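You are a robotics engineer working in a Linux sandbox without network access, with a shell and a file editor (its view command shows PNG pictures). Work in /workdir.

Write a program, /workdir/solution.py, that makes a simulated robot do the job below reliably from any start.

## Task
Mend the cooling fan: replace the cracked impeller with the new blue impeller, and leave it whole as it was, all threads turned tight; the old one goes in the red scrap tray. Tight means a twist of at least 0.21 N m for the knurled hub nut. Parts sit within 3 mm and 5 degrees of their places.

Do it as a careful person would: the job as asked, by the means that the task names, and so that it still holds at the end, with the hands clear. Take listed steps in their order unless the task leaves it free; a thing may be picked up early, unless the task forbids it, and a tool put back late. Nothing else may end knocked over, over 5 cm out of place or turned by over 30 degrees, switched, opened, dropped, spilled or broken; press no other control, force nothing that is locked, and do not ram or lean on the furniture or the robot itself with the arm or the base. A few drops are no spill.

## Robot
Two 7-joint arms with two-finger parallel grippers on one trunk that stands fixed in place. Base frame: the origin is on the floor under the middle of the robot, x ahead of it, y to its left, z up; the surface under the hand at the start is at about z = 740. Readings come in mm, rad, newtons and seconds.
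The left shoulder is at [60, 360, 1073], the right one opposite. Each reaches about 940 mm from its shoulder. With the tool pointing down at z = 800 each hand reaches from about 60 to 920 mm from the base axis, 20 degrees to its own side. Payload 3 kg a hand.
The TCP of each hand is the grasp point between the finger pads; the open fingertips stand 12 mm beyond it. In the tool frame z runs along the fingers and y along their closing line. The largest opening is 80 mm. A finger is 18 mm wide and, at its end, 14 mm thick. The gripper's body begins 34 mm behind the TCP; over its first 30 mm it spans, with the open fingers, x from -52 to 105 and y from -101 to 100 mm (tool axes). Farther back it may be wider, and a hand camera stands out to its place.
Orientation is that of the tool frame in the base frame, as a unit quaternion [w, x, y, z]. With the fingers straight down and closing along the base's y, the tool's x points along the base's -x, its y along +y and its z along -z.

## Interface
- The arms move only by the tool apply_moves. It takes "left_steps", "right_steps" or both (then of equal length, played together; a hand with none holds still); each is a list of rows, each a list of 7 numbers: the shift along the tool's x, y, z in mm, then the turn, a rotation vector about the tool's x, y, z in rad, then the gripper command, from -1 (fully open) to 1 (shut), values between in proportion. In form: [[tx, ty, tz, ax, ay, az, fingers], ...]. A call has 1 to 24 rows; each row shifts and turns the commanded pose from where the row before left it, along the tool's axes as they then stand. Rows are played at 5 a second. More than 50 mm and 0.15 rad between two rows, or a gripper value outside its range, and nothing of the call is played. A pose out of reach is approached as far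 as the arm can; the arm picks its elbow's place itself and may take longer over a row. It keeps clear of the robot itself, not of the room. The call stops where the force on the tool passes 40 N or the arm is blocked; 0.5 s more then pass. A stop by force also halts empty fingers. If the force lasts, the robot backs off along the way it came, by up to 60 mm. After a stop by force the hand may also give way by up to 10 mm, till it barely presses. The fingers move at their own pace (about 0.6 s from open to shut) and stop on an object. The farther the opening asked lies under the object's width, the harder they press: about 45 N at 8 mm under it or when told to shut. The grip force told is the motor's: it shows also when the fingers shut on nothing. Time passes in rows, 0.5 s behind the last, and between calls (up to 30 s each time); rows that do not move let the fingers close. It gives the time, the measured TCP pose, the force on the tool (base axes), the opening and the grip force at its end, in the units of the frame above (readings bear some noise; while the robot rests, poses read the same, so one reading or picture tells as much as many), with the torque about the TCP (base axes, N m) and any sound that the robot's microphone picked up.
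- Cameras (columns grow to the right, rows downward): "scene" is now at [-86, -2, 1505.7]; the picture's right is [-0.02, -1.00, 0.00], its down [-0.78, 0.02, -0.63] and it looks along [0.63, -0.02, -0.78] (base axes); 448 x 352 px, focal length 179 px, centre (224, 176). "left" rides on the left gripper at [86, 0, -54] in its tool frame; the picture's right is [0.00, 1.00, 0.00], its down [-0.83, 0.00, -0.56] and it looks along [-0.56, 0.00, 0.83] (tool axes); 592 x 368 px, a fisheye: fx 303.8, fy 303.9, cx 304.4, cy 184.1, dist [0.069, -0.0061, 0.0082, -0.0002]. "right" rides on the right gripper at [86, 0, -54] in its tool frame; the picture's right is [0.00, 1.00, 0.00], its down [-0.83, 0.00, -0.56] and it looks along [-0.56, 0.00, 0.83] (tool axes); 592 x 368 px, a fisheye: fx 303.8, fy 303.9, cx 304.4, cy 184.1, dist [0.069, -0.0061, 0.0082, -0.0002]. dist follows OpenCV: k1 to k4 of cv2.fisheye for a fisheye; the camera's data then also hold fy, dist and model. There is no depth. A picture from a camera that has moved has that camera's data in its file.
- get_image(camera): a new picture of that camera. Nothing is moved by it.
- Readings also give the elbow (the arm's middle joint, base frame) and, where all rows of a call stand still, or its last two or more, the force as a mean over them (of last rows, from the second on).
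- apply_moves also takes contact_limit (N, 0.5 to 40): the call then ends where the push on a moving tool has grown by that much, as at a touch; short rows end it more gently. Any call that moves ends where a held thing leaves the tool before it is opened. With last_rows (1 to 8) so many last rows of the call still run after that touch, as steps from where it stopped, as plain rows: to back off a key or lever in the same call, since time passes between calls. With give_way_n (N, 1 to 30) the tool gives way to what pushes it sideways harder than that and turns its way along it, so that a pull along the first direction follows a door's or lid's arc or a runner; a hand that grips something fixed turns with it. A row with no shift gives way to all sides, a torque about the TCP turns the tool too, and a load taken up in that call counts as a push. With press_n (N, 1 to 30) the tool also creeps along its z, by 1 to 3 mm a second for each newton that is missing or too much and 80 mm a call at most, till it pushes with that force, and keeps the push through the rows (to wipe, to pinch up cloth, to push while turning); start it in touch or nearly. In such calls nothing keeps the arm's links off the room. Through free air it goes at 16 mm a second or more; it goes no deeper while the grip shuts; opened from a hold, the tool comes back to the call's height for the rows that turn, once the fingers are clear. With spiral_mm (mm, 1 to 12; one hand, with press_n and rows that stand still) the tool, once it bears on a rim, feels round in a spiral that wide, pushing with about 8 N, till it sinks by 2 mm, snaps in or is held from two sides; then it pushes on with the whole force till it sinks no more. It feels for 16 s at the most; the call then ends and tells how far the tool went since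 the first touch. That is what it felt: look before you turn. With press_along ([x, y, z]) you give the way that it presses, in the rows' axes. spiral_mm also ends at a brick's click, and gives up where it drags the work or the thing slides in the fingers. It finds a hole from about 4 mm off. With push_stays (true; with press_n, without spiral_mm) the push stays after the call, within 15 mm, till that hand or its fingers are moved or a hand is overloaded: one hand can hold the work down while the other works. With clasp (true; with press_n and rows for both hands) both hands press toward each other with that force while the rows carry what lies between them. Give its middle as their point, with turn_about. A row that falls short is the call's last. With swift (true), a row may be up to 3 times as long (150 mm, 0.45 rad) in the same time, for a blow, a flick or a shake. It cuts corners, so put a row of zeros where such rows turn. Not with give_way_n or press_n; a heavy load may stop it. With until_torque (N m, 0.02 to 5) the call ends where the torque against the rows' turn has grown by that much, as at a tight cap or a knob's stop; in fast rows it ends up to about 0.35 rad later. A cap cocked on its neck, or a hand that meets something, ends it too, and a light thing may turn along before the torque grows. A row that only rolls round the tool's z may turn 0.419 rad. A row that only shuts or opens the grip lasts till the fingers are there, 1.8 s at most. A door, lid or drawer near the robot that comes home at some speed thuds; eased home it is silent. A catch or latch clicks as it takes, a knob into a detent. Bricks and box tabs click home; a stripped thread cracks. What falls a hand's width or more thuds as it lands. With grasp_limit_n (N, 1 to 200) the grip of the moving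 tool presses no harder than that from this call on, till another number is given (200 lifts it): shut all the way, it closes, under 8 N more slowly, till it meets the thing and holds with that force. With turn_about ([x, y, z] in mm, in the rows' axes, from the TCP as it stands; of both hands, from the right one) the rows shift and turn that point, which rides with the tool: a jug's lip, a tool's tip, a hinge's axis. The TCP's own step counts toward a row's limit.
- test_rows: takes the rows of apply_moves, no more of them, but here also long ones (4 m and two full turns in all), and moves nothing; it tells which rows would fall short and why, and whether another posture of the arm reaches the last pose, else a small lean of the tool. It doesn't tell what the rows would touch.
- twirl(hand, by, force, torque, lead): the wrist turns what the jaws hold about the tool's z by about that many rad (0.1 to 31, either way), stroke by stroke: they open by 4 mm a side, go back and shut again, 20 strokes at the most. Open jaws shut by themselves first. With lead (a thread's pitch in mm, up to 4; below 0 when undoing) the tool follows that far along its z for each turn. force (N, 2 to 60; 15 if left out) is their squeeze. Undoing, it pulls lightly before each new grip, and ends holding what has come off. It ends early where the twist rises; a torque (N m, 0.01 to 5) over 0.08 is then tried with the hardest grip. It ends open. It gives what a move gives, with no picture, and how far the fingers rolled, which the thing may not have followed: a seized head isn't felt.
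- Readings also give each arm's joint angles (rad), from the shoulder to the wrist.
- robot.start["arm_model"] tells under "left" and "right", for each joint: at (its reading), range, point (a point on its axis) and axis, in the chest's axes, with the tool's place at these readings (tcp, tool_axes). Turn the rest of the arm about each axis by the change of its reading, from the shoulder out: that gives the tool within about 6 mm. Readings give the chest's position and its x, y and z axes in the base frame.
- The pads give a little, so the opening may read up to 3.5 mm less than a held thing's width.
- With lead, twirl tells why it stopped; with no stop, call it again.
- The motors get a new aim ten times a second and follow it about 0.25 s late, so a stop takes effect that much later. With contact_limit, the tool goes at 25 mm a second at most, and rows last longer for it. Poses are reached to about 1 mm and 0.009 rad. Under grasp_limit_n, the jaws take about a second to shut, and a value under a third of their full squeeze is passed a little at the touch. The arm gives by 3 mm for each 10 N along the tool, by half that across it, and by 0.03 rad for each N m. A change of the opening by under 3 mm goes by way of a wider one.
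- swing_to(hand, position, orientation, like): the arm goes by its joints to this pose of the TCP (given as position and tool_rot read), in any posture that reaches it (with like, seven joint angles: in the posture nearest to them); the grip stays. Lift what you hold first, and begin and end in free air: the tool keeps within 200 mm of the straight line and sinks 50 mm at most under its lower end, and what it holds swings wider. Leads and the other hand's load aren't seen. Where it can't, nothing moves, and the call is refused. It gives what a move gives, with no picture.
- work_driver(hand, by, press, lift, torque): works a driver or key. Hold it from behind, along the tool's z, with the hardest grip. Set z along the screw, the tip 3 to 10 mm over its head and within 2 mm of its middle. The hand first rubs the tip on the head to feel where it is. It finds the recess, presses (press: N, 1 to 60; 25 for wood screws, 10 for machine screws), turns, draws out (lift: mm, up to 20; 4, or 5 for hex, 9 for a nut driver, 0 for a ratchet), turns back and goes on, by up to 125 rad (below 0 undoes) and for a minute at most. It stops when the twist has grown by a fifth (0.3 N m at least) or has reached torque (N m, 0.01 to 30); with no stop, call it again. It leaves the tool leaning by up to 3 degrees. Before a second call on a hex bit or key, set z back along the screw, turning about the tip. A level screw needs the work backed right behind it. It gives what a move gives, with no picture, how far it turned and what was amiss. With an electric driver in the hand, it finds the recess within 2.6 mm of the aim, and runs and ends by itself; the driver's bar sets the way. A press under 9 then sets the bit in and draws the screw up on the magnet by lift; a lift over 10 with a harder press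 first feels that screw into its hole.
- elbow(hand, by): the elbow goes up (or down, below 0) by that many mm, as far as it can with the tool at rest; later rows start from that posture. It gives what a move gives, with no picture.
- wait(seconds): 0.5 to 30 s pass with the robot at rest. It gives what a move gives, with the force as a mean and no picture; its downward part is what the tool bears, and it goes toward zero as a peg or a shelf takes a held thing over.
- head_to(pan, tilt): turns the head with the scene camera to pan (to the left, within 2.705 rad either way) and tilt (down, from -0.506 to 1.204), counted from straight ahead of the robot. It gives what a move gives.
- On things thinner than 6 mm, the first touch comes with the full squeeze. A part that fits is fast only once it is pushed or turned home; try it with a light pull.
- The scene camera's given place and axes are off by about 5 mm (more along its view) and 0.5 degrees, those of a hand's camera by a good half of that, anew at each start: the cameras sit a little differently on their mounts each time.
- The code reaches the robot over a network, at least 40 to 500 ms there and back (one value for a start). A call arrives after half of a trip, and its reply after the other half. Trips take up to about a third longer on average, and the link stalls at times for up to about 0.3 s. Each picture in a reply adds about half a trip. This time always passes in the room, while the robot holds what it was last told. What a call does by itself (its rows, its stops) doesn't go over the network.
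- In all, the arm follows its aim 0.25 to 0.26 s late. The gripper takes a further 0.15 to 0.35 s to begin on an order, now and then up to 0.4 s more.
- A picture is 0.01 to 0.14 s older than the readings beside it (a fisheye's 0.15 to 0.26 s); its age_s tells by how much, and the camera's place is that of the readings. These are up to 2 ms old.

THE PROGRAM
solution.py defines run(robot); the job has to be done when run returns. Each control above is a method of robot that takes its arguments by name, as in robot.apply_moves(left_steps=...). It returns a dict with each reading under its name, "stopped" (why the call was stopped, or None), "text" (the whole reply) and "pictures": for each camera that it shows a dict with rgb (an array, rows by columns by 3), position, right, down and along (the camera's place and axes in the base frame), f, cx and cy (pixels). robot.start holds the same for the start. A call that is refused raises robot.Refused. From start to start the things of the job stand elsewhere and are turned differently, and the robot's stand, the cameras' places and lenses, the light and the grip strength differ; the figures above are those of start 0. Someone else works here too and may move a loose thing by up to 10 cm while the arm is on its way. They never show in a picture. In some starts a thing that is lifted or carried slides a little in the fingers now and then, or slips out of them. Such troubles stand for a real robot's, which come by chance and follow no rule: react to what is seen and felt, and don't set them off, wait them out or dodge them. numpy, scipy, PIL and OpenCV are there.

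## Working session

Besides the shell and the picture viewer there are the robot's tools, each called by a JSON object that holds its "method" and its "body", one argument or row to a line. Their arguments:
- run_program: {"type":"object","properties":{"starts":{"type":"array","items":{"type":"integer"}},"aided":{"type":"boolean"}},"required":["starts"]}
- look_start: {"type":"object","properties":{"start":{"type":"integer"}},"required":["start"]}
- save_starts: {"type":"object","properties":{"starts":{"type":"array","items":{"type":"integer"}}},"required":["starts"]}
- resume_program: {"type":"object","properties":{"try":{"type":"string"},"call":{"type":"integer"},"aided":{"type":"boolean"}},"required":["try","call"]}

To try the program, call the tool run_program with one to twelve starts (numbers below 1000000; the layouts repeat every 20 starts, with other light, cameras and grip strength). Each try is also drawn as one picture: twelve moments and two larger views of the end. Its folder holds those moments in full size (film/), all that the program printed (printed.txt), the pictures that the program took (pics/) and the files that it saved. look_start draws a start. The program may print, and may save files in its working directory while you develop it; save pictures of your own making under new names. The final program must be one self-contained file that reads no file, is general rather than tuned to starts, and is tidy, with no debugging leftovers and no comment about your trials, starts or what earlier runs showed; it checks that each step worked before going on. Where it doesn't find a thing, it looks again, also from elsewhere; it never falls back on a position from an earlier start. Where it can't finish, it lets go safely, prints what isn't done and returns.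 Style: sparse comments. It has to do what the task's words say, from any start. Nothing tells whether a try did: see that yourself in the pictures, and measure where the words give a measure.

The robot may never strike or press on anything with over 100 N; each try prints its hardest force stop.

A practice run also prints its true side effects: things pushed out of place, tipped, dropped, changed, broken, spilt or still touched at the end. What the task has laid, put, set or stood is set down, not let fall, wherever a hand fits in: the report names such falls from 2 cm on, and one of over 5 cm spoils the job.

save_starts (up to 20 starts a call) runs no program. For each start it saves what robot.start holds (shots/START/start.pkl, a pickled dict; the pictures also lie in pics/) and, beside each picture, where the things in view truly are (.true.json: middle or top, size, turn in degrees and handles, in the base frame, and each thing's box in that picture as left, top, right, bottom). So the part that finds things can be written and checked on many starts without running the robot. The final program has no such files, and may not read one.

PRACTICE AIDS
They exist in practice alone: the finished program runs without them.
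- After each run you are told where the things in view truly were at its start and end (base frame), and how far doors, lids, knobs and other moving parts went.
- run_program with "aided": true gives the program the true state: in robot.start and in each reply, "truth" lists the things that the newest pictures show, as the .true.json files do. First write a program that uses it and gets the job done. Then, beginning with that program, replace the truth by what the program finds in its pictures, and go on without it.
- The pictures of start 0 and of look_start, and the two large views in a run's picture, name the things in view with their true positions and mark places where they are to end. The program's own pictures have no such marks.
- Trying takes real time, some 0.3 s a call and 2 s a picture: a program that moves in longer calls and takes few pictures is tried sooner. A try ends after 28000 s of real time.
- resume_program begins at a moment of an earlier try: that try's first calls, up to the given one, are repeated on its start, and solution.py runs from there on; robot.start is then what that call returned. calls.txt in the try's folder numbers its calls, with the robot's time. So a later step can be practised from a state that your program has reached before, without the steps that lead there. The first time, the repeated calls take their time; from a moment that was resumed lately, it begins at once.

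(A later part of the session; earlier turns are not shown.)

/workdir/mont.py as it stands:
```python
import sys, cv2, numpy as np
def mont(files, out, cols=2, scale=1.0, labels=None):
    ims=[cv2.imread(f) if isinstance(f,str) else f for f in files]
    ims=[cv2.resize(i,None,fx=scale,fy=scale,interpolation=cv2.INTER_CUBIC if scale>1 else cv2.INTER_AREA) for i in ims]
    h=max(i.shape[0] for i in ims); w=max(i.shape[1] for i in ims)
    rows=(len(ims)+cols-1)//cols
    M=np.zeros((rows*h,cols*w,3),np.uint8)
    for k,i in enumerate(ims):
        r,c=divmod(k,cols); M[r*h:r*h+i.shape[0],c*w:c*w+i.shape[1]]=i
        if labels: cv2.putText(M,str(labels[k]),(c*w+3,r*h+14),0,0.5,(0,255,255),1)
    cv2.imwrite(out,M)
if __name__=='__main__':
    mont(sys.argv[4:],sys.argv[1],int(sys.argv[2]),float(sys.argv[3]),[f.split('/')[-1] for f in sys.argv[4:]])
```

```bash
cd /workdir && wc -l src/*.py && cat mk.sh && cat src/head.py src/vision.py
```

```text
  146 src/aided.py
  150 src/arm.py
   51 src/dev.py
   70 src/head.py
  427 src/job.py
  132 src/motion.py
  132 src/motion_old.py
   85 src/parts.py
  139 src/vision.py
   16 src/x1.py
   21 src/x2.py
 1369 total
#!/bin/bash
cd /workdir/src
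if [ "$1" = final ]; then cat head.py vision.py parts.py arm.py job.py | grep -v '#dbg$' > ../solution.py
else cat head.py vision.py parts.py arm.py job.py dev.py $1 > ../solution.py; fi
python -m py_compile ../solution.py && wc -l ../solution.py
import cv2
import numpy as np
from scipy.ndimage import gaussian_filter1d
from scipy.optimize import least_squares
from scipy.spatial.transform import Rotation

UP = np.array([0.0, 0.0, 1.0])
REACH = 775.0

# Heights of the parts' undersides.
TABLE = 740.0
TRAY_FLOOR = TABLE + 4
IMPELLER_SEAT = TABLE + 16
NUT_SEAT = TABLE + 48
GUARD_SEAT = TABLE + 49
SHAFT_TIP = TABLE + 59
CARRY = TABLE + 82


class Trouble(Exception):
    pass


def turn(*vector):
    return Rotation.from_rotvec(vector).as_matrix()


def pointing_down(yaw, pitch=0.0):
    return turn(0, 0, yaw) @ turn(0, pitch, 0) @ np.diag([-1.0, 1.0, -1.0])


def wrap(angle, period=2 * np.pi):
    return (angle + period / 2) % period - period / 2


def heading(angle):
    return np.array([np.cos(angle), np.sin(angle)])


def at(xy, z):
    return np.array([xy[0], xy[1], z], float)


def apart(one, other):
    return np.linalg.norm(np.asarray(one)[..., :2] - np.asarray(other)[..., :2], axis=-1)


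def lattice(step, *spans):
    steps = [np.arange(-(span // step), span // step + 1) * float(step) for span in spans]
    return np.stack(np.meshgrid(*steps), -1).reshape(-1, 3)


# A pose is x, y, z of the middle of a part's underside, its lean about x and y, and its spin.
def level(xy, z, spin=0.0):
    return np.r_[at(xy, z), 0, 0, spin]


def attitude(pose):
    return turn(pose[3], pose[4], 0) @ turn(0, 0, pose[5])


def placed(pose, points):
    return points @ attitude(pose).T + pose[:3]


def pose_of(place, axes):
    lean = np.cross(UP, axes[:, 2])
    lean *= np.arccos(np.clip(axes[2, 2], -1, 1)) / (np.linalg.norm(lean) + 1e-9)
    spun = turn(*-lean) @ axes
    return np.r_[place, lean[:2], np.arctan2(spun[1, 0], spun[0, 0])]


class View:
    """A picture with its camera. mount is the camera's shift from the given origin and its turn, in its own axes."""

    def __init__(self, picture, origin, mount):
        self.lens, self.origin, self.mount = picture, origin, mount
        self.axes = np.array([picture[key] for key in ("right", "down", "along")]).T
        self.rgb = np.asarray(picture["rgb"], np.float32)

    def eye(self):
        return self.origin + self.axes @ self.mount[:3]

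    def project(self, points):
        x, y, z = np.moveaxis((points - self.eye()) @ (self.axes @ turn(*self.mount[3:])), -1, 0)
        lens = self.lens
        if lens.get("model") == "fisheye":
            off_axis = np.hypot(x, y) + 1e-9
            angle = np.arctan2(off_axis, z)
            scale = angle * np.polyval([*lens["dist"][::-1], 1], np.minimum(angle, 1.4) ** 2) / off_axis
        else:
            scale = 1 / np.maximum(z, 1e-3)
        return np.stack([lens["cx"] + lens["f"] * x * scale, lens["cy"] + lens.get("fy", lens["f"]) * y * scale], -1)

    def sample(self, pixels):
        return cv2.remap(self.rgb, pixels.astype(np.float32), None, cv2.INTER_LINEAR, borderMode=cv2.BORDER_REPLICATE)

    def shows(self, pixels, margin=2):
        return ((pixels > margin) & (pixels < np.array(self.rgb.shape[1::-1]) - 1 - margin)).all(-1)


class Line:
    """A curve on a part. Its tint is stronger to its left, seen from above, or on it for a wire.

    behind lists the discs (radius, height) that may hide it."""

    def __init__(self, curve, count, tint, copies=1, wire=False, behind=()):
        def points(share):
            radius, angle, height = np.broadcast_arrays(*curve(np.tile(share, copies)))
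            angle = angle + np.repeat(np.arange(copies), count) * 2 * np.pi / copies
            return np.stack([radius * np.cos(angle), radius * np.sin(angle), height], -1)
        share = (np.arange(count) + 0.5) / count
        self.points, self.ahead = points(share), points(share + 0.002)
        self.tint, self.copies, self.wire, self.behind = np.array(tint), copies, wire, behind


def ring(radius, height, tint, count=90, **options):
    return Line(lambda share: (radius, 2 * np.pi * share, height), count, tint, **options)


def trace(view, line, pose, reach):
    """Looks across a line for its edge: its points in sight, the pixels found, their normals and contrast."""
    points = line.points
    pixels = view.project(placed(pose, points))
    along = view.project(placed(pose, line.ahead)) - pixels
    along /= np.linalg.norm(along, axis=1, keepdims=True) + 1e-9
    keep = view.shows(pixels, 5)
    eye = (view.eye() - pose[:3]) @ attitude(pose)
    for radius, height in line.behind:
        crossing = eye + (points - eye) * ((height - eye[2]) / (points[:, 2:] - eye[2]))
        keep &= np.hypot(*crossing[:, :2].T) > radius
    points, pixels, along = points[keep], pixels[keep], along[keep]
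    normals = along[:, ::-1] * [-1, 1]
    if not len(points):
        return points, pixels, normals, np.zeros(0)
    steps = np.arange(-reach - 6, reach + 6.1, 0.5)
    across = pixels[:, None] + steps[:, None] * normals[:, None]
    profile = sum(view.sample(across + side * along[:, None]) for side in (-1.2, 0, 1.2)) @ line.tint / 3
    if line.wire:
        response = gaussian_filter1d(profile, 2, axis=1) - gaussian_filter1d(profile, 6, axis=1)
    else:
        response = -6 * gaussian_filter1d(profile, 2, axis=1, order=1)
    best = 12 + np.argmax((response * np.exp(-0.5 * (steps / reach / 1.2) ** 2))[:, 12:-12], axis=1)
    rows = np.arange(len(best))
    best += np.argmax(response[rows[:, None], best[:, None] + [-1, 0, 1]], axis=1) - 1
    before, peak, after = (response[rows, best + k] for k in (-1, 0, 1))
    offset = steps[best] + 0.25 * (before - after) / np.minimum(before - 2 * peak + after, -1e-6)
    contrast = np.where((peak >= before) & (peak >= after), peak, 0)
    return points, pixels + offset[:, None] * normals, normals, contrast


def edges(view, shape, pose, reach):
    """The clear edges near a shape's lines, and how many were looked for."""
    found, tried = [], 0
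    for line in shape:
        *columns, contrast = trace(view, line, pose, reach)
        clear = contrast > max(0.4 * np.percentile([0, *contrast], 75), 2.5)
        found.append([column[clear] for column in columns])
        tried += len(contrast)
    return [np.concatenate(column) for column in zip(*found)], tried


def fit(views, shape, pose, slack, reaches, calibrate=False):
    """Lays a shape onto its edges; tells its pose and the share of its lines that was found.

    slack tells how far each number of the pose may be off. calibrate also mends the views' common mount."""
    mount = views[0].mount
    guess = np.r_[pose, mount]
    slack = np.r_[slack, np.repeat([3.0, 0.006], 3) * calibrate]
    free = slack > 0

    def misses(change):
        state = guess.copy()
        state[free] += change * slack[free]
        pose[:], mount[:] = state[:6], state[6:]
        return np.concatenate([((view.project(placed(pose, points)) - pixels) * normals).sum(1)
                               for view, (points, pixels, normals) in zip(views, found)])

    def cost(change):
        miss = misses(change) / max(reach / 6, 0.4)
        return np.r_[0.3 * np.sign(miss) * np.sqrt(np.log1p(miss ** 2)), change]

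    pose, change = np.array(pose, float), np.zeros(free.sum())
    for reach in reaches:
        found, tried = zip(*(edges(view, shape, pose, reach) for view in views))
        change = least_squares(cost, change, x_scale="jac", max_nfev=12).x
        miss = misses(change)
    near = max(1.2, 200 / np.linalg.norm(pose[:3] - views[0].eye()))
    return pose, (abs(miss) < near).sum() / max(sum(tried), 40)


def search(view, shape, pose, shifts, spins, gap, count=1):
    """The shifts and spins of a pose at which the picture changes most across the shape's lines."""
    scores = np.zeros((len(spins), len(shifts)))
    for score, spin in zip(scores, spins):
        trial = pose + level((0, 0), 0, spin)
        for line in shape:
            points = placed(trial, line.points[::2])
            left = np.cross(attitude(trial)[:, 2], placed(trial, line.ahead[::2]) - points)
            left *= gap / np.linalg.norm(left, axis=1, keepdims=True)
            sides = [view.project(shifts[:, None] + points + side * left) for side in (1 - line.wire, -1)]
            step = (view.sample(sides[0]) - view.sample(sides[1])) @ line.tint
            score += (np.tanh(step / 25) * view.shows(sides[0]) * view.shows(sides[1])).sum(1)
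    poses = []
    while len(poses) < count and scores.max() > -np.inf:
        spin, shift = np.unravel_index(scores.argmax(), scores.shape)
        poses.append(pose + np.r_[shifts[shift], 0, 0, spins[spin]])
        scores[:, np.linalg.norm(shifts - shifts[shift], axis=1) < 14] = -np.inf
    return poses
```

```bash
cd /workdir && cat src/parts.py src/arm.py
```

```text
LIGHT, DARK = (0.33, 0.33, 0.33), (-0.33, -0.33, -0.33)
GREY, BLUE, BEIGE, BRASS, RED = (0.5, -1, 0.5), (-0.5, -0.5, 1), (0.8, 1, -0.9), (1, 0, -1), (1, -1, 0)


class Part:
    """width is where the fingers hold it, grip the height of the tool's point over its underside then."""

    def __init__(self, name, outline, details, radius, height, copies=0, width=None, grip=None):
        self.name, self.outline, self.shape = name, outline, outline + details
        self.radius, self.height, self.width, self.grip = radius, height, width, grip
        self.period = 2 * np.pi / copies if copies else 0.0
        self.spins = np.arange(-12, 12) * self.period / 24 if copies else np.zeros(1)
        self.pose = None

    @property
    def xy(self):
        return self.pose[:2].copy()

    @property
    def z(self):
        return self.pose[2]

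    @property
    def lean(self):
        return np.hypot(*self.pose[3:5])

    def locate(self, view, span, depth=0, enough=0.5):
        """Looks for the part within span of its last place; with depth, it may also lie higher, lower or aslant."""
        slack = [10, 10, *np.array([8, 0.1, 0.1]) * (depth > 0), 0.2 * (self.period > 0)]
        shifts = lattice(4, span, span, 0) if span < 100 or not depth else lattice(6, span, span, 0)
        heights = np.arange(-(depth // 8), depth // 8 + 1) * 8.0
        starts = [pose for rise in heights
                  for pose in search(view, self.outline, self.pose + level((0, 0), rise), shifts, self.spins[::6], 4, 2)]
        best = enough, None
        for pose in starts:
            pose = search(view, self.shape, pose, lattice(2, 2, 2, 4 * (depth > 0)), self.spins[::2], 2.5)[0]
            pose = fit([view], self.shape, pose, slack, (10, 5))[0]
            pose = search(view, [line for line in self.shape if line.copies > 1], pose, lattice(1, 0, 0, 0), self.spins, 2.5)[0]
            pose, share = fit([view], self.shape, pose, slack, (8, 4, 3))
            seen(self, view, pose, share, span, depth)  #dbg
            if share > best[0]:
                best = share, pose
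            if share > 0.75:
                break
        if best[1] is None:
            return False
        if self.period:
            best[1][5] = self.pose[5] + wrap(best[1][5] - self.pose[5], self.period)
        self.pose = best[1]
        return True


def make_housing():
    outline = [ring(85.9, 54, DARK, behind=[(85.9, 2.7)])]
    return Part("housing", outline, [ring(85.9, 2.7, DARK, behind=[(85.9, 54)])], 86, 59)


def make_guard():
    knob = [(19, 37), (19, 28)]
    wires = [ring(radius, height, LIGHT, wire=True, behind=knob)
             for radius, height in ((28, 19.6), (37.5, 19.4), (47, 19.2), (56.5, 18.9), (66, 16.2), (75.5, 12.05))]
    spokes = Line(lambda s: (26 + 50 * s, 0, 20.4 + 2.7 * s - 9.7 * s ** 3), 16, (0.8, -0.7, 0.5), 6, True, knob)
    rim = ring(90.5, 9.1, GREY, behind=[(90.5, 0), (86, -46)])
    return Part("guard", [rim], wires + [spokes], 91, 37, 6, width=35, grip=36)


def make_impeller(name, tint):
    def edge(count, curve):
        return Line(curve, count, tint, 5, behind=[(26, 32)])
    blades = [edge(14, lambda s: (68.5, np.radians(-14.7 + 57.5 * s), 5 + 15.3 * s)),
              edge(7, lambda s: (38.5 + 30 * s, np.radians(-22.3 + 7.6 * s), 2.6 + 2.4 * s)),
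              edge(7, lambda s: (68.5 - 30 * s, np.radians(42.8 - 9 * s - 2.5 * s * s), 20.3 - 3.5 * s))]
    return Part(name, blades[:1], blades[1:] + [ring(4.7, 32, DARK, 16)], 69, 32, 5, width=51, grip=33.5)


def make_nut():
    outline = [ring(13.42, 14, BRASS, 48), ring(4.26, 14, (-1, 0, 0.3), 20)]
    return Part("nut", outline, [], 14, 14, width=26.6, grip=14.5)


def make_tray():
    side = Line(lambda s: (np.hypot(90, 150 * s - 75), np.arctan2(150 * s - 75, 90), 27), 20, RED, 4)
    return Part("tray", [side], [], 127, 28, 4)


class Arm:
    def __init__(self, robot, name):
        self.robot, self.name = robot, name
        self.side = 1 if name == "left" else -1
        self.home = at((450, 460 * self.side), 960)
        self.fingers = -1.0
        self.load = None
        self.read(robot.start)
        picture = robot.start["pictures"][name]
        self.mount = np.r_[[picture[key] @ (picture["position"] - self.place) for key in ("right", "down", "along")], 0, 0, 0]
        self.calibrated = False

    def read(self, reply):
        self.reply = reply  #dbg
        w, x, y, z = reply[self.name + "_tool_rot"]
        self.axes = Rotation.from_quat([x, y, z, w]).as_matrix()
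        self.place = np.array(reply[self.name + "_position"], float)
        self.width = reply[self.name + "_grip_width"]
        self.force = np.array(reply.get(self.name + "_mean force", reply[self.name + "_wrist_force"]))
        self.twist = reply[self.name + "_ft_torque"][2]
        # The last joint tells which whole turn the yaw is on.
        rough = self.bearing(self.place) + self.side * reply[self.name + "_joint angles"][6]
        self.yaw = rough + wrap(np.arctan2(-self.axes[0, 1], self.axes[1, 1]) - rough)
        self.pitch = np.arcsin(np.clip(self.axes[2, 0], -1, 1))

    def bearing(self, point):
        return np.arctan2(point[1] - 360 * self.side, point[0] - 60)

    def stretch(self, points):
        return apart(points, (60, 360 * self.side))

    def near(self, xy):
        """The nearest place over which the hand can point down."""
        shoulder = np.array([60, 360 * self.side])
        return shoulder + (xy - shoulder) * np.clip(self.stretch(xy), 300, REACH + 15) / self.stretch(xy)

    def mid_yaw(self, point):
        """The middle of the wrist's range over a point; it turns 2.5 rad either way from there."""
        return self.bearing(point) - self.side * np.pi / 4

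    def play(self, steps, **options):
        """Plays rows of six numbers; tells whether they were cut short."""
        self.heard = ""
        for first in range(0, len(steps), 24):
            rows = [[float(value) for value in step] + [self.fingers] for step in steps[first:first + 24]]
            reply = self.robot.apply_moves(**{self.name + "_steps": rows}, **options)
            self.read(reply)
            note(self, options)  #dbg
            self.heard += " ".join(line for line in reply["text"].split("\n") if line.startswith("heard"))
            if self.load and self.width < self.load.width - 8:
                part, self.load = self.carried(), None
                raise Trouble("the %s slipped out of the %s hand" % (part.name, self.name))
            if reply["stopped"] or "out of reach" in reply["text"]:
                return True
        return False

    def go(self, goal, yaw=None, pitch=0.0, step=40.0, **options):
        yaw = self.yaw if yaw is None else yaw
        shift = goal - self.place
        swing = np.hypot(yaw - self.yaw, pitch - self.pitch)
        count = int(max(np.linalg.norm(shift) / step, swing / 0.13)) + 1
        steps, axes = [], self.axes
        for share in np.arange(1, count + 1) / count:
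            after = pointing_down(self.yaw + (yaw - self.yaw) * share, self.pitch + (pitch - self.pitch) * share)
            steps.append([*(axes.T @ shift / count), *Rotation.from_matrix(axes.T @ after).as_rotvec()])
            axes = after
        return self.play(steps, **options)

    def reach(self, goal, yaw=None, pitch=0.0, within=8.0):
        """A move through free air, repeated until it is as exact as asked."""
        yaw = self.yaw if yaw is None else yaw
        for _ in range(5):
            self.go(goal, yaw, pitch)
            if apart(self.place, goal) < within and abs(self.place[2] - goal[2]) < within + 0.7:
                return
        if np.linalg.norm(self.place - goal) > 8:
            raise Trouble("the %s hand can't get to %s" % (self.name, goal.round()))

    def shift(self, vector, step=10.0, **options):
        count = int(np.linalg.norm(vector) / step) + 1
        return self.play([[*(self.axes.T @ vector / count), 0, 0, 0]] * count, **options)

    def lower(self, by, limit=3.0, step=2.0):
        """Tells whether it touched something on the way."""
        return self.shift(-by * UP, step, contact_limit=limit)

    def rise(self, z, step=25.0):
        if z > self.place[2] + 1:
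            self.shift((z - self.place[2]) * UP, step)

    def rolls(self, yaw, step=0.4):
        count = int(abs(yaw - self.yaw) / step) + 1
        return [[0, 0, 0, 0, 0, (self.yaw - yaw) / count]] * count

    def rest(self, rows=1, **options):
        return self.play([[0] * 6] * rows, **options)

    def open(self, width):
        self.load = None
        self.fingers = 1 - width / 40
        self.rest()

    def shut(self):
        self.fingers = 1.0
        self.rest(grasp_limit_n=200)

    def retire(self):
        if np.linalg.norm(self.place - self.home) > 20:
            self.rise(900)
            self.reach(self.home, 0.0)

    def look(self):
        self.rest()
        reply = self.robot.get_image(camera=self.name)
        record(self, reply, self.name)  #dbg
        return View(reply["pictures"][self.name], self.place, self.mount)

    def hold(self, part):
        """Notes how the part sits in the fingers."""
        self.load = part
        self.offset, self.seating = self.axes.T @ (part.pose[:3] - self.place), self.axes.T @ attitude(part.pose)

    def carried(self):
        self.load.pose = pose_of(self.place + self.axes @ self.offset, self.axes @ self.seating)
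        return self.load

    def carry(self, xy, z, yaw=None, within=8.0):
        """Brings the held part upright to a place."""
        yaw = self.yaw if yaw is None else yaw
        pitch = np.arctan2(self.seating[0, 2], -self.seating[2, 2])
        pitch *= abs(pitch) > 0.04
        self.reach(at(xy, z) - pointing_down(yaw, pitch) @ self.offset, yaw, pitch, within)

    def fits(self, width):
        return abs(self.width - width) < 3

    def held_fast(self):
        """A light pull, which grows until the thing in the fingers comes along or clearly holds."""
        start = self.place[2]
        for _ in range(14):
            self.play([[0, 0, -1, 0, 0, 0], [0] * 6, [0] * 6])
            dbg("  pull", self.place[2] - start, self.force)  #dbg
            if self.force[2] < -4:
                break
            if self.place[2] > start + 2.5:
                return False
        self.shift(-1.5 * UP)
        return True
```

```bash
cd /workdir && cat src/job.py
```

```text
class Job:
    def __init__(self, robot):
        self.robot = robot
        self.arms = [Arm(robot, "left"), Arm(robot, "right")]
        self.housing, self.guard, self.nut, self.tray = make_housing(), make_guard(), make_nut(), make_tray()
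        self.old, self.new = make_impeller("cracked impeller", BEIGE), make_impeller("blue impeller", BLUE)

    # Looking

    def overview(self):
        reply = self.robot.get_image(camera="scene")
        record(None, reply, "scene")  #dbg
        picture = reply["pictures"]["scene"]
        return View(picture, picture["position"], np.zeros(6))

    def nearest(self, *places):
        return min(self.arms, key=lambda arm: arm.stretch(places).max())

    def call(self, arm):
        for other in self.arms:
            if other is not arm:
                other.retire()
        arm.rise(865)

    def find(self, arm, part):
        """Finds a part with a hand's camera, and ends above it."""
        self.call(arm)
        for attempt in range(6):
            expected = part.xy
            arm.reach(at(arm.near(expected - (20, 0)), max(part.z + part.height + 100, 865)), 0.0)
            view = arm.look()
            movable = part not in (self.housing, self.tray) or not arm.calibrated
            if part.locate(view, 120) or movable and part.locate(view, 120, 8):
                if apart(part.xy, expected) < 25:
                    return
            else:
                self.seek(arm, part, attempt)
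        raise Trouble("the %s isn't to be found" % part.name)

    def seek(self, arm, part, attempt):
        """Looks from higher up, and each time from another side."""
        yaw = (0.0, 0.9, -0.9)[attempt % 3]
        arm.reach(at(arm.near(part.xy - 130 * heading(yaw)), 1030), yaw)
        view = arm.look()
        part.pose[2:5] = TABLE, 0, 0
        part.locate(view, 260) or part.width and part.locate(view, 100, 64)

    def calibrate(self, arm, part):
        """Works out how the hand's camera really sits, from views all round a part whose height is known."""
        z = part.z
        self.find(arm, part)
        views = []
        for side, above in ((1.8, 100), (1.8, 30), (-0.3, 30), (-0.3, 100), (-2.4, 100), (-2.4, 30)):
            yaw = arm.mid_yaw(part.xy) + arm.side * side
            arm.reach(at(part.xy - 20 * (above > 50) * heading(yaw), z + part.height + above), yaw)
            views.append(arm.look())
        nominal, slack = arm.mount.copy(), [15, 15, 0, 0, 0, 0.2]
        pose, _ = fit([views[0], *views[3:5]], part.outline, level(part.xy, z, part.pose[5]), slack, (25, 12, 6), True)
        pose, share = fit(views, part.shape, pose, slack, (8, 4, 3, 2), True)
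        dbg("calibrated", arm.name, arm.mount - nominal, share)  #dbg
        if share < 0.6:
            arm.mount[:], part.pose[2] = nominal, z
            raise Trouble("the views of the %s don't agree" % part.name)
        part.pose, arm.calibrated = pose, True

    def free_spot(self, part, arms):
        """Bare table in reach of these arms, with room for the hand beside the fan."""
        view = self.overview()
        grid = np.stack([*np.mgrid[200:900:5, -550:550:5], np.full((140, 220), TABLE)], -1)
        rgb = cv2.GaussianBlur(view.sample(view.project(grid)), None, 1.2)
        hue = rgb / (rgb.sum(-1, keepdims=True) + 1)
        from_fan = apart(grid, self.housing.xy)
        table = np.median(hue[(from_fan < 220) & (rgb[..., 1] > rgb[..., 0])], axis=0)
        bare = np.pad((np.linalg.norm(hue - table, axis=-1) < 0.03) & (from_fan > 100), 1)
        room = 5 * cv2.distanceTransform(bare.astype(np.uint8), cv2.DIST_L2, 5)[1:-1, 1:-1]
        stretch = np.max([arm.stretch(grid) for arm in arms], axis=0)
        lack = np.max([part.radius + 40 - room, 225 - from_fan, stretch - REACH + 80, 350 - grid[..., 0],
                       *(340 - arm.stretch(grid) for arm in arms)], axis=0)
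        cost = 20 * np.maximum(lack, 0) + from_fan + 0.3 * stretch + np.maximum(grid[..., 0] - self.housing.xy[0] + 60, 0)
        best = np.unravel_index(cost.argmin(), cost.shape)
        dbg("spot", part.name, grid[best], lack[best])  #dbg
        if lack[best] > 20:
            raise Trouble("there is no room for the " + part.name)
        return grid[best][:2]

    def sits(self, part, z, tolerance=2.0):
        return apart(part.xy, self.housing.xy) < 3 and abs(part.z - z) < tolerance and part.lean < 0.06

    # Handling

    def grasp(self, arm, part, yaw):
        arm.open(part.width + 18)
        for _ in range(4):
            aim = part.pose.copy()
            arm.reach(placed(aim, (part.grip + 28) * UP), yaw, within=0.7)
            if not part.locate(arm.look(), 24, 4, 0.45):
                raise Trouble("the %s isn't under the hand" % part.name)
            if apart(part.xy, aim) < 1:
                break
        arm.go(placed(part.pose, part.grip * UP), yaw, step=4, contact_limit=3)
        arm.shut()
        if not arm.fits(part.width):
            raise Trouble("the fingers missed the " + part.name)

    def lift(self, arm, part):
        arm.hold(part)
        arm.play([[*arm.axes[2] * 4, 0, 0, 0]] * 2 + [[0] * 6] * 2)
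        dbg("  weight", arm.force)  #dbg
        if arm.force[2] < -4:
            arm.load = None
            arm.shift(-8 * UP, 2)
            raise Trouble("the %s is stuck" % part.name)
        arm.rise(arm.place[2] + CARRY - arm.carried().z, 10)
        self.check_hold(arm)

    def check_hold(self, arm):
        """Measures the held part anew, since it may have slid."""
        view = arm.look()
        part = arm.carried()
        if not part.locate(view, 0, 8, 0.35):
            raise Trouble("the %s doesn't sit right in the fingers" % part.name)
        arm.hold(part)
        dbg("  hold", part.name, arm.offset, np.degrees(part.pose[3:]))  #dbg
        return view

    def put_down(self, arm, floor):
        part = arm.carried()
        arm.lower(part.z - floor - 14, step=5) or arm.lower(24)
        dbg("  put", part.name, arm.carried().z - floor)  #dbg
        if arm.carried().z > floor + 9:
            raise Trouble("something is in the way under the " + part.name)
        part.pose = level(part.xy, floor, part.pose[5])
        arm.open(part.width + 18)
        arm.rise(865)

    def park(self, arm, arms=None):
        part = arm.carried()
        arm.rise(arm.place[2] + CARRY - part.z, 10)
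        spot = self.free_spot(part, arms or [arm])
        arm.carry(spot, CARRY, np.clip(arm.yaw, arm.mid_yaw(spot) - 1.5, arm.mid_yaw(spot) + 1.5))
        self.put_down(arm, TABLE)

    def fetch(self, part, goal):
        """Lifts a part with a hand that also reaches the goal; if none does, it goes by way of the table."""
        arm = self.nearest(part.xy, goal.xy)
        if arm.stretch([part.xy, goal.xy]).max() > REACH:
            arm = self.nearest(part.xy)
            self.pick(arm, part)
            self.park(arm, self.arms)
            arm = self.nearest(goal.xy)
        self.pick(arm, part, goal)
        return arm

    def pick(self, arm, part, goal=None):
        if not arm.calibrated:
            self.calibrate(arm, part)
        if goal:
            self.find(arm, goal)
        self.find(arm, part)
        self.grasp(arm, part, 0.0)
        self.lift(arm, part)

    def offer(self, arm, mark, z, yaw):
        """Holds the carried part exactly over the shaft, whose place a mark on the fan shows."""
        part = arm.load
        arm.carry(self.housing.xy, CARRY, yaw)
        for _ in range(5):
            arm.carry(self.housing.xy, z, yaw, within=0.4)
            self.follow(mark, self.check_hold(arm))
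            dbg("  offer", part.pose[:2] - self.housing.xy)  #dbg
            if apart(part.xy, self.housing.xy) < 0.5:
                break

    def follow(self, mark, view):
        """Keeps track of the fan, which creeps on the table."""
        mark.pose[:2] = self.housing.xy
        if not mark.locate(view, 12, enough=0.33):
            raise Trouble("the fan isn't where it was")
        self.housing.pose[:2] = mark.xy

    def yaw_for(self, arm, spin):
        """The yaw nearest to the middle of the wrist's range that gives the held part this spin."""
        part, middle = arm.carried(), arm.mid_yaw(self.housing.xy)
        return middle + wrap(arm.yaw + spin - part.pose[5] - middle, part.period)

    def recover(self):
        for arm in self.arms:
            try:
                if arm.load:
                    self.park(arm)
            except (Trouble, self.robot.Refused):
                if arm.load:
                    arm.lower(arm.carried().z - TABLE + 10, step=4)
            if arm.fingers > 0.9:
                arm.open(min(arm.width + 18, 80))
            arm.retire()

    # The steps

    def survey(self):
        for arm in self.arms:
            arm.retire()
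        view, places = self.overview(), lattice(8, 330, 560, 0) + (570, 0, 0)
        for part, z in ((self.tray, TABLE), (self.new, TABLE), (self.guard, GUARD_SEAT)):
            part.pose = search(view, part.outline, level((0, 0), z), places, part.spins[::6], 9)[0]
            places = places[apart(places, part.xy) > 130]
        for arm in sorted(self.arms, key=lambda arm: -arm.stretch(self.guard.xy)):
            if not arm.calibrated and arm.stretch(self.guard.xy) < REACH:
                self.calibrate(arm, self.guard)
        if not any(arm.calibrated for arm in self.arms):
            raise Trouble("the fan isn't within reach")
        self.guard_spin = self.guard.pose[5]
        self.housing.pose = level(self.guard.xy, TABLE)
        self.old.pose = level(self.guard.xy, IMPELLER_SEAT)
        self.nut.pose = level(self.guard.xy, NUT_SEAT)

    def remove_guard(self):
        arm, guard = self.nearest(self.guard.xy), self.guard
        self.find(arm, guard)
        if abs(guard.z - GUARD_SEAT) < 2:
            self.housing.pose[:2] = guard.xy
            self.unclip(arm)
        else:
            self.grasp(arm, guard, 0.0)
        self.lift(arm, guard)
        self.park(arm)

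    def unclip(self, arm):
        """One hand pulls the guard while the other holds the housing down by its foot."""
        helper, guard = self.arms[self.arms[0] is arm], self.guard

        def room(angle):
            outward, across = heading(angle), heading(angle + np.pi / 2)
            body = guard.xy + np.array([140 * outward + k * across for k in range(-100, 101, 20)] + [195 * outward])
            gaps = [apart(body, part.xy).min() - part.radius for part in (self.new, self.tray)]
            return min(*gaps, 35) - 10 * abs(angle - np.pi - 0.09 * helper.side)

        angle = max(np.radians(np.arange(155, 206, 5)), key=room)
        dbg("holder at", np.degrees(angle), room(angle))  #dbg
        self.grasp(arm, guard, angle - np.pi * (1 + arm.side))
        self.housing.pose[:2] = guard.xy
        yaw, pitch = angle - np.pi * (1 + helper.side), np.radians(48)
        way = [(at(guard.xy + out * heading(angle) + (0, aside * helper.side), TABLE + up), yaw, slope)
               for out, aside, up, slope in ((230, 120, 160, 0.3), (170, 0, 90, pitch), (130, 0, 55, pitch))]
        helper.shut()
        for pose in way:
            helper.reach(*pose)
        try:
            for out, up, step in ((104, 20, 40), (100, 17, 40), (84, 16, 2)):
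                touched = helper.go(at(guard.xy + out * heading(angle), TABLE + up), yaw, pitch, step, contact_limit=4)
                dbg("  holder", touched, apart(helper.place, guard.xy), helper.place[2])  #dbg
            arm.rest()
            for _ in range(12):
                arm.shift(1.5 * UP)
                dbg("  unclip", arm.place[2], arm.force, arm.width)  #dbg
                if "pop" in arm.heard or arm.place[2] > GUARD_SEAT + guard.grip + 6 and arm.force[2] > -4:
                    break
            else:
                raise Trouble("the guard doesn't come off")
        finally:
            helper.rest()
            for pose in way[::-1]:
                helper.reach(*pose)
            helper.open(60)
            helper.retire()
        arm.rest()
        guard.pose[2] = arm.place[2] - guard.grip

    def regrip(self, arm, impeller, yaw):
        """Lets go of the nut on the shaft, rolls to a yaw and stands round it again."""
        nut = self.nut
        arm.fingers = -0.1
        arm.play([[0] * 6, [0, 0, -6, 0, 0, 0]] + arm.rolls(yaw))
        view = arm.look()
        self.follow(impeller, view)
        pose = search(view, nut.shape, level(self.housing.xy, NUT_SEAT + 5), lattice(1, 0, 0, 8), [0], 2)[0]
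        nut.pose, share = fit([view], nut.shape, pose, [0.1, 0.1, 5, 0, 0, 0], (6, 3, 3))
        seen(nut, view, nut.pose, share, -1, 0)  #dbg
        if share < 0.4:
            raise Trouble("the nut isn't on the shaft")
        arm.reach(at(self.housing.xy, max(nut.z + 13, NUT_SEAT + 18)), yaw, within=0.7)

    def stroke(self, arm, yaw, **options):
        arm.fingers = 1.0
        stopped = arm.play([[0] * 6] + arm.rolls(yaw, 0.36), press_n=5, give_way_n=2, grasp_limit_n=25, **options)
        dbg("  stroke", self.nut.z, stopped, arm.place, arm.width, arm.twist, np.degrees(arm.yaw - yaw))  #dbg
        if not arm.fits(self.nut.width):
            raise Trouble("the fingers lost the nut")
        return stopped

    def remove_nut(self):
        arm, nut = self.nearest(self.housing.xy), self.nut
        self.find(arm, self.housing)
        self.old.pose[:2] = nut.pose[:2] = self.housing.xy
        self.find(arm, self.old)
        self.old_spin = self.old.pose[5]
        middle = arm.mid_yaw(self.housing.xy)
        arm.open(44)
        arm.reach(at(self.housing.xy, SHAFT_TIP + 28), middle - 2.35)
        for _ in range(16):
            self.regrip(arm, self.old, middle - 2.35)
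            self.stroke(arm, middle + 2.35)
            depth = arm.place[2] - nut.z
            if nut.z > NUT_SEAT + 6 and not arm.held_fast():
                break
        else:
            raise Trouble("the nut doesn't come off")
        arm.shut()
        nut.pose[2] = arm.place[2] - depth + 1
        self.lift(arm, nut)
        self.park(arm)

    def scrap_impeller(self):
        old, tray = self.old, self.tray
        arm = self.fetch(old, tray)
        arm.carry(tray.xy, CARRY, 0.0)
        self.put_down(arm, TRAY_FLOOR)
        self.find(arm, tray)
        if not old.locate(arm.look(), 40, 8) or apart(old.xy, tray.xy) > 25 or old.z > TRAY_FLOOR + 5:
            raise Trouble("the cracked impeller doesn't lie in the tray")

    def fit_impeller(self):
        new = self.new
        arm = self.fetch(new, self.housing)
        self.offer(arm, self.housing, SHAFT_TIP + 12, self.yaw_for(arm, self.old_spin))
        arm.lower(new.z - IMPELLER_SEAT + 9)
        if arm.carried().z > SHAFT_TIP - 15:
            dbg("  spiral", new.z)  #dbg
            arm.rest(2, press_n=4, spiral_mm=4)
            arm.lower(arm.carried().z - IMPELLER_SEAT + 9)
        dbg("  seated", arm.carried().z)  #dbg
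        if arm.carried().z > IMPELLER_SEAT + 9:
            raise Trouble("the blue impeller doesn't go onto the shaft")
        arm.open(new.width + 18)
        arm.rise(890)
        view = arm.look()
        if not (self.housing.locate(view, 12) and new.locate(view, 4, 8) and self.sits(new, IMPELLER_SEAT)):
            raise Trouble("the blue impeller doesn't sit on the shaft")
        new.pose = level(new.xy, IMPELLER_SEAT, new.pose[5])

    def start_nut(self):
        nut = self.nut
        arm = self.fetch(nut, self.housing)
        middle = arm.mid_yaw(self.housing.xy)
        for attempt in range(3):
            self.offer(arm, self.new, SHAFT_TIP + 12, middle + 2.35)
            arm.lower(nut.z - SHAFT_TIP + 14)
            dbg("  nut touch", arm.carried().z)  #dbg
            if attempt:
                arm.rest(2, press_n=4, spiral_mm=3)
            self.stroke(arm, middle - 2.35, until_torque=0.12)
            if arm.held_fast():
                arm.load = None
                return
            arm.rise(arm.place[2] + 20, 5)
        raise Trouble("the nut doesn't take the thread")

    def tighten_nut(self):
        arm, nut = self.nearest(self.housing.xy), self.nut
        middle = arm.mid_yaw(self.housing.xy)
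        if apart(arm.place, self.housing.xy) > 10:
            self.find(arm, self.housing)
            arm.reach(at(self.housing.xy, SHAFT_TIP + 28), middle + 2.35)
        for _ in range(16):
            self.regrip(arm, self.new, middle + 2.35)
            if self.stroke(arm, middle - 2.35, until_torque=0.12) and nut.z < NUT_SEAT + 2:
                break
        else:
            raise Trouble("the nut doesn't go home")
        self.regrip(arm, self.new, middle)
        arm.shut()
        arm.rest(2, press_n=10)
        twists = [0.0]
        while len(twists) < 32 and np.mean(twists[-2:]) < 0.31:
            arm.play([[0, 0, 0, 0, 0, 0.025], [0] * 6], press_n=10)
            twists.append(arm.twist)
        dbg("  tighten", nut.z, arm.place, np.degrees(middle - arm.yaw), twists)  #dbg
        arm.open(44)
        arm.rise(870)
        if np.mean(twists[-2:]) < 0.31:
            raise Trouble("the nut isn't tight")
        self.follow(self.new, arm.look())
        nut.pose = level(self.housing.xy, NUT_SEAT)

    def fit_guard(self):
        guard = self.guard
        arm = self.fetch(guard, self.housing)
        spin = self.guard_spin + wrap(self.new.pose[5] - self.old_spin, self.new.period)
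        self.offer(arm, self.nut, GUARD_SEAT + 28, self.yaw_for(arm, spin))
        for limit in (6, 12, 20):
            arm.lower(arm.carried().z - GUARD_SEAT + 10, limit)
            dbg("  guard down", arm.carried().z, arm.heard)  #dbg
            if arm.held_fast():
                break
        else:
            raise Trouble("the guard doesn't clip on")
        arm.open(guard.width + 18)
        arm.rise(910)
        if not (guard.locate(arm.look(), 4, 8) and self.sits(guard, GUARD_SEAT)):
            raise Trouble("the guard doesn't sit on the housing")
        arm.retire()


def run(robot):
    job = Job(robot)
    steps = [("find the fan", job.survey),
             ("take the guard off", job.remove_guard),
             ("undo the hub nut", job.remove_nut),
             ("put the cracked impeller in the tray", job.scrap_impeller),
             ("put the blue impeller on the shaft", job.fit_impeller),
             ("start the hub nut", job.start_nut),
             ("tighten the hub nut", job.tighten_nut),
             ("clip the guard on", job.fit_guard)]
    setbacks = 0
    while steps and setbacks < 3:
        try:
            phase(job, steps[0][0])  #dbg
            steps[0][1]()
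            steps.pop(0)
        except (Trouble, robot.Refused) as trouble:
            print("While trying to %s: %s" % (steps[0][0], trouble))
            mishap(job)  #dbg
            setbacks += 1
            job.recover()
    print("Not done: " + ", ".join(name for name, _ in steps) if steps else "The fan is mended.")
```

```bash
cd /workdir && cat src/dev.py lib.py data.py
```

```text
import pickle, traceback, sys
LOG = []; LAST = {}; NOW = {'phase': ''}
SHORT = {'fan housing': 'housing', 'finger guard': 'guard', 'knurled hub nut': 'nut', 'cracked impeller': 'old', 'blue impeller': 'new', 'red scrap tray': 'tray'}
MINE = {'housing': 'housing', 'guard': 'guard', 'nut': 'nut', 'cracked impeller': 'old', 'blue impeller': 'new', 'tray': 'tray'}
BOTTOM = {'guard': 18.5, 'housing': 29.5, 'nut': 7, 'new': 16, 'old': 16, 'tray': 14}
np.set_printoptions(suppress=True, linewidth=200)
import builtins
OUT = open('log.txt', 'w')
def print(*a, **k):
    builtins.print(*a, file=OUT, flush=True)
    if str(a[0]).startswith(('While', 'Not done', 'The fan is', 'Traceback')): builtins.print('[%.0f]' % LAST.get('time', 0), *a)
def dbg(*a):
    print('[%.0f]' % LAST.get('time', 0), *[np.round(x, 2) if isinstance(x, (np.ndarray, float, np.floating)) else x for x in a])
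def note(arm, options):
    LAST.update(arm.reply)
    for l in arm.reply['text'].split('\n'):
        if l.startswith(('left_', 'right_', 'chest', 'head', 'time', 'left joints', 'right joints', 'stops so far')) or 'changed by as much as was asked' in l or not l.strip(): continue
        print('   ##', arm.name, arm.reply['time'], arm.place.round(1), l[:200])
def record(arm, reply, camera):
    p = reply['pictures'][camera]
    T = {SHORT[t['name']]: t for t in reply.get('truth', []) if t['name'] in SHORT and 'centre' in t}
    e = {k: v for k, v in p.items() if k != 'rgb'}
    f = sys._getframe(2)
    e.update(label=f.f_code.co_name + '<' + f.f_back.f_code.co_name, phase=NOW['phase'], camera=camera, jpg=None, png=cv2.imencode('.png', p['rgb'])[1], truth=T, time=LAST.get('time', 0), seen=[])
    if arm: e.update(mount=arm.mount, load=arm.load and MINE[arm.load.name])
    for h in ('left', 'right'):
        for k in ('position', 'tool_rot', 'grip_width'): e[h + '_' + k] = LAST.get(h + '_' + k)
    LOG.append(e)
def seen(part, view, pose, share, span, depth):
    e = LOG[-1]; n = MINE[part.name]; e['seen'].append((n, pose.copy(), share, span, depth))
    t = e['truth'].get(n)
    err = (pose[:3] + attitude(pose)[:, 2] * BOTTOM[n] - [*t['centre'][:2], np.mean(t['foot_top_z'])]).round(1) if t else pose[:3].round(1)
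    if share > 0.3: print('      seen', len(LOG) - 1, e['label'], n, span, depth, 'share %.2f' % share, 'err' if t else 'at', err, 'lean %.1f' % np.degrees(np.hypot(*pose[3:5])))
def tell(tag):
    print('[%.0f] %s: ' % (LAST.get('time', 0), tag) + '; '.join(f"{k} {[int(v) for v in t['centre']]} {t['yaw']:.0f} t{t['tilt']}" for k, t in LOG[-1]['truth'].items()))
def phase(job, name):
    if LOG: tell('state')
    NOW['phase'] = name; print('=====', name)
def mishap(job):
    for arm in job.arms:
        if np.linalg.norm(arm.place - arm.home) > 20:
            arm.robot.wait(seconds=1.0); record(arm, job.robot.get_image(camera=arm.name), arm.name); tell('MISHAP %d' % (len(LOG) - 1))
_run = run
def run(robot):
    try: _run(robot)
    except Exception: print(traceback.format_exc())
    finally:
        if LOG: tell('end')
        pickle.dump(LOG, open('data.pkl', 'wb'))
SEEN=[]
def seen(part,view,pose,share,span,depth): SEEN.append((pose.copy(),share))
for f in ('head','vision','parts'): exec(open(f'/workdir/src/{f}.py').read())
import os, pickle, time
from data import load
from mont import mont
np.set_printoptions(precision=2, suppress=True, linewidth=170)
BOTTOM={'guard':18.5,'housing':29.5,'nut':7,'new':16,'old':16,'tray':14}
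LEV=np.array([0,-40.7,-93.6,0,0,0])
PARTS=dict(housing=make_housing(),guard=make_guard(),old=make_impeller('old',BEIGE),new=make_impeller('new',BLUE),nut=make_nut(),tray=make_tray())
def true_pose(e,name):
    t=e['truth'][name]; return np.array([*t['centre'][:2],np.mean(t['foot_top_z'])-BOTTOM[name],0,0,np.radians(t['yaw'])])
def tool(e):
    w,x,y,z=e[e['camera']+'_tool_rot']; return np.array(e[e['camera']+'_position']),Rotation.from_quat([x,y,z,w]).as_matrix()
def view(e,mount=None):
    if e['camera']=='scene': return View(e,np.array(e['position']),np.zeros(6))
    return View(e,np.array(e[e['camera']+'_position']),LEV.copy() if mount is None else mount)
def draw(view,shape,pose,found=None,scale=2):
    im=cv2.resize(view.rgb.astype(np.uint8)[:,:,::-1],None,fx=scale,fy=scale,interpolation=cv2.INTER_CUBIC)
    for l in shape:
        p,uv,n,c=trace(view,l,pose,3)
        for q in view.project(placed(pose,p)): cv2.circle(im,tuple(np.round((q+0.5)*scale-0.5).astype(int)),1,(0,0,255),-1)
    return im
def ortho(v,c,z,half=80,step=0.25,yaw=0):
    g=np.arange(-half,half,step); X,Y=np.meshgrid(g,-g); P=np.stack([X,Y,0*X],-1)@turn(0,0,yaw).T+[c[0],c[1],z]
    return v.sample(v.project(P)).astype(np.uint8)[:,:,::-1].copy()
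import pickle, cv2, numpy as np, glob
def load(run):
    L = pickle.load(open(glob.glob(f'/workdir/runs/{run}/data.pkl')[0], 'rb'))
    for e in L:
        e['rgb'] = cv2.imdecode(e['png'], 1); e['run'] = run
    return L
```

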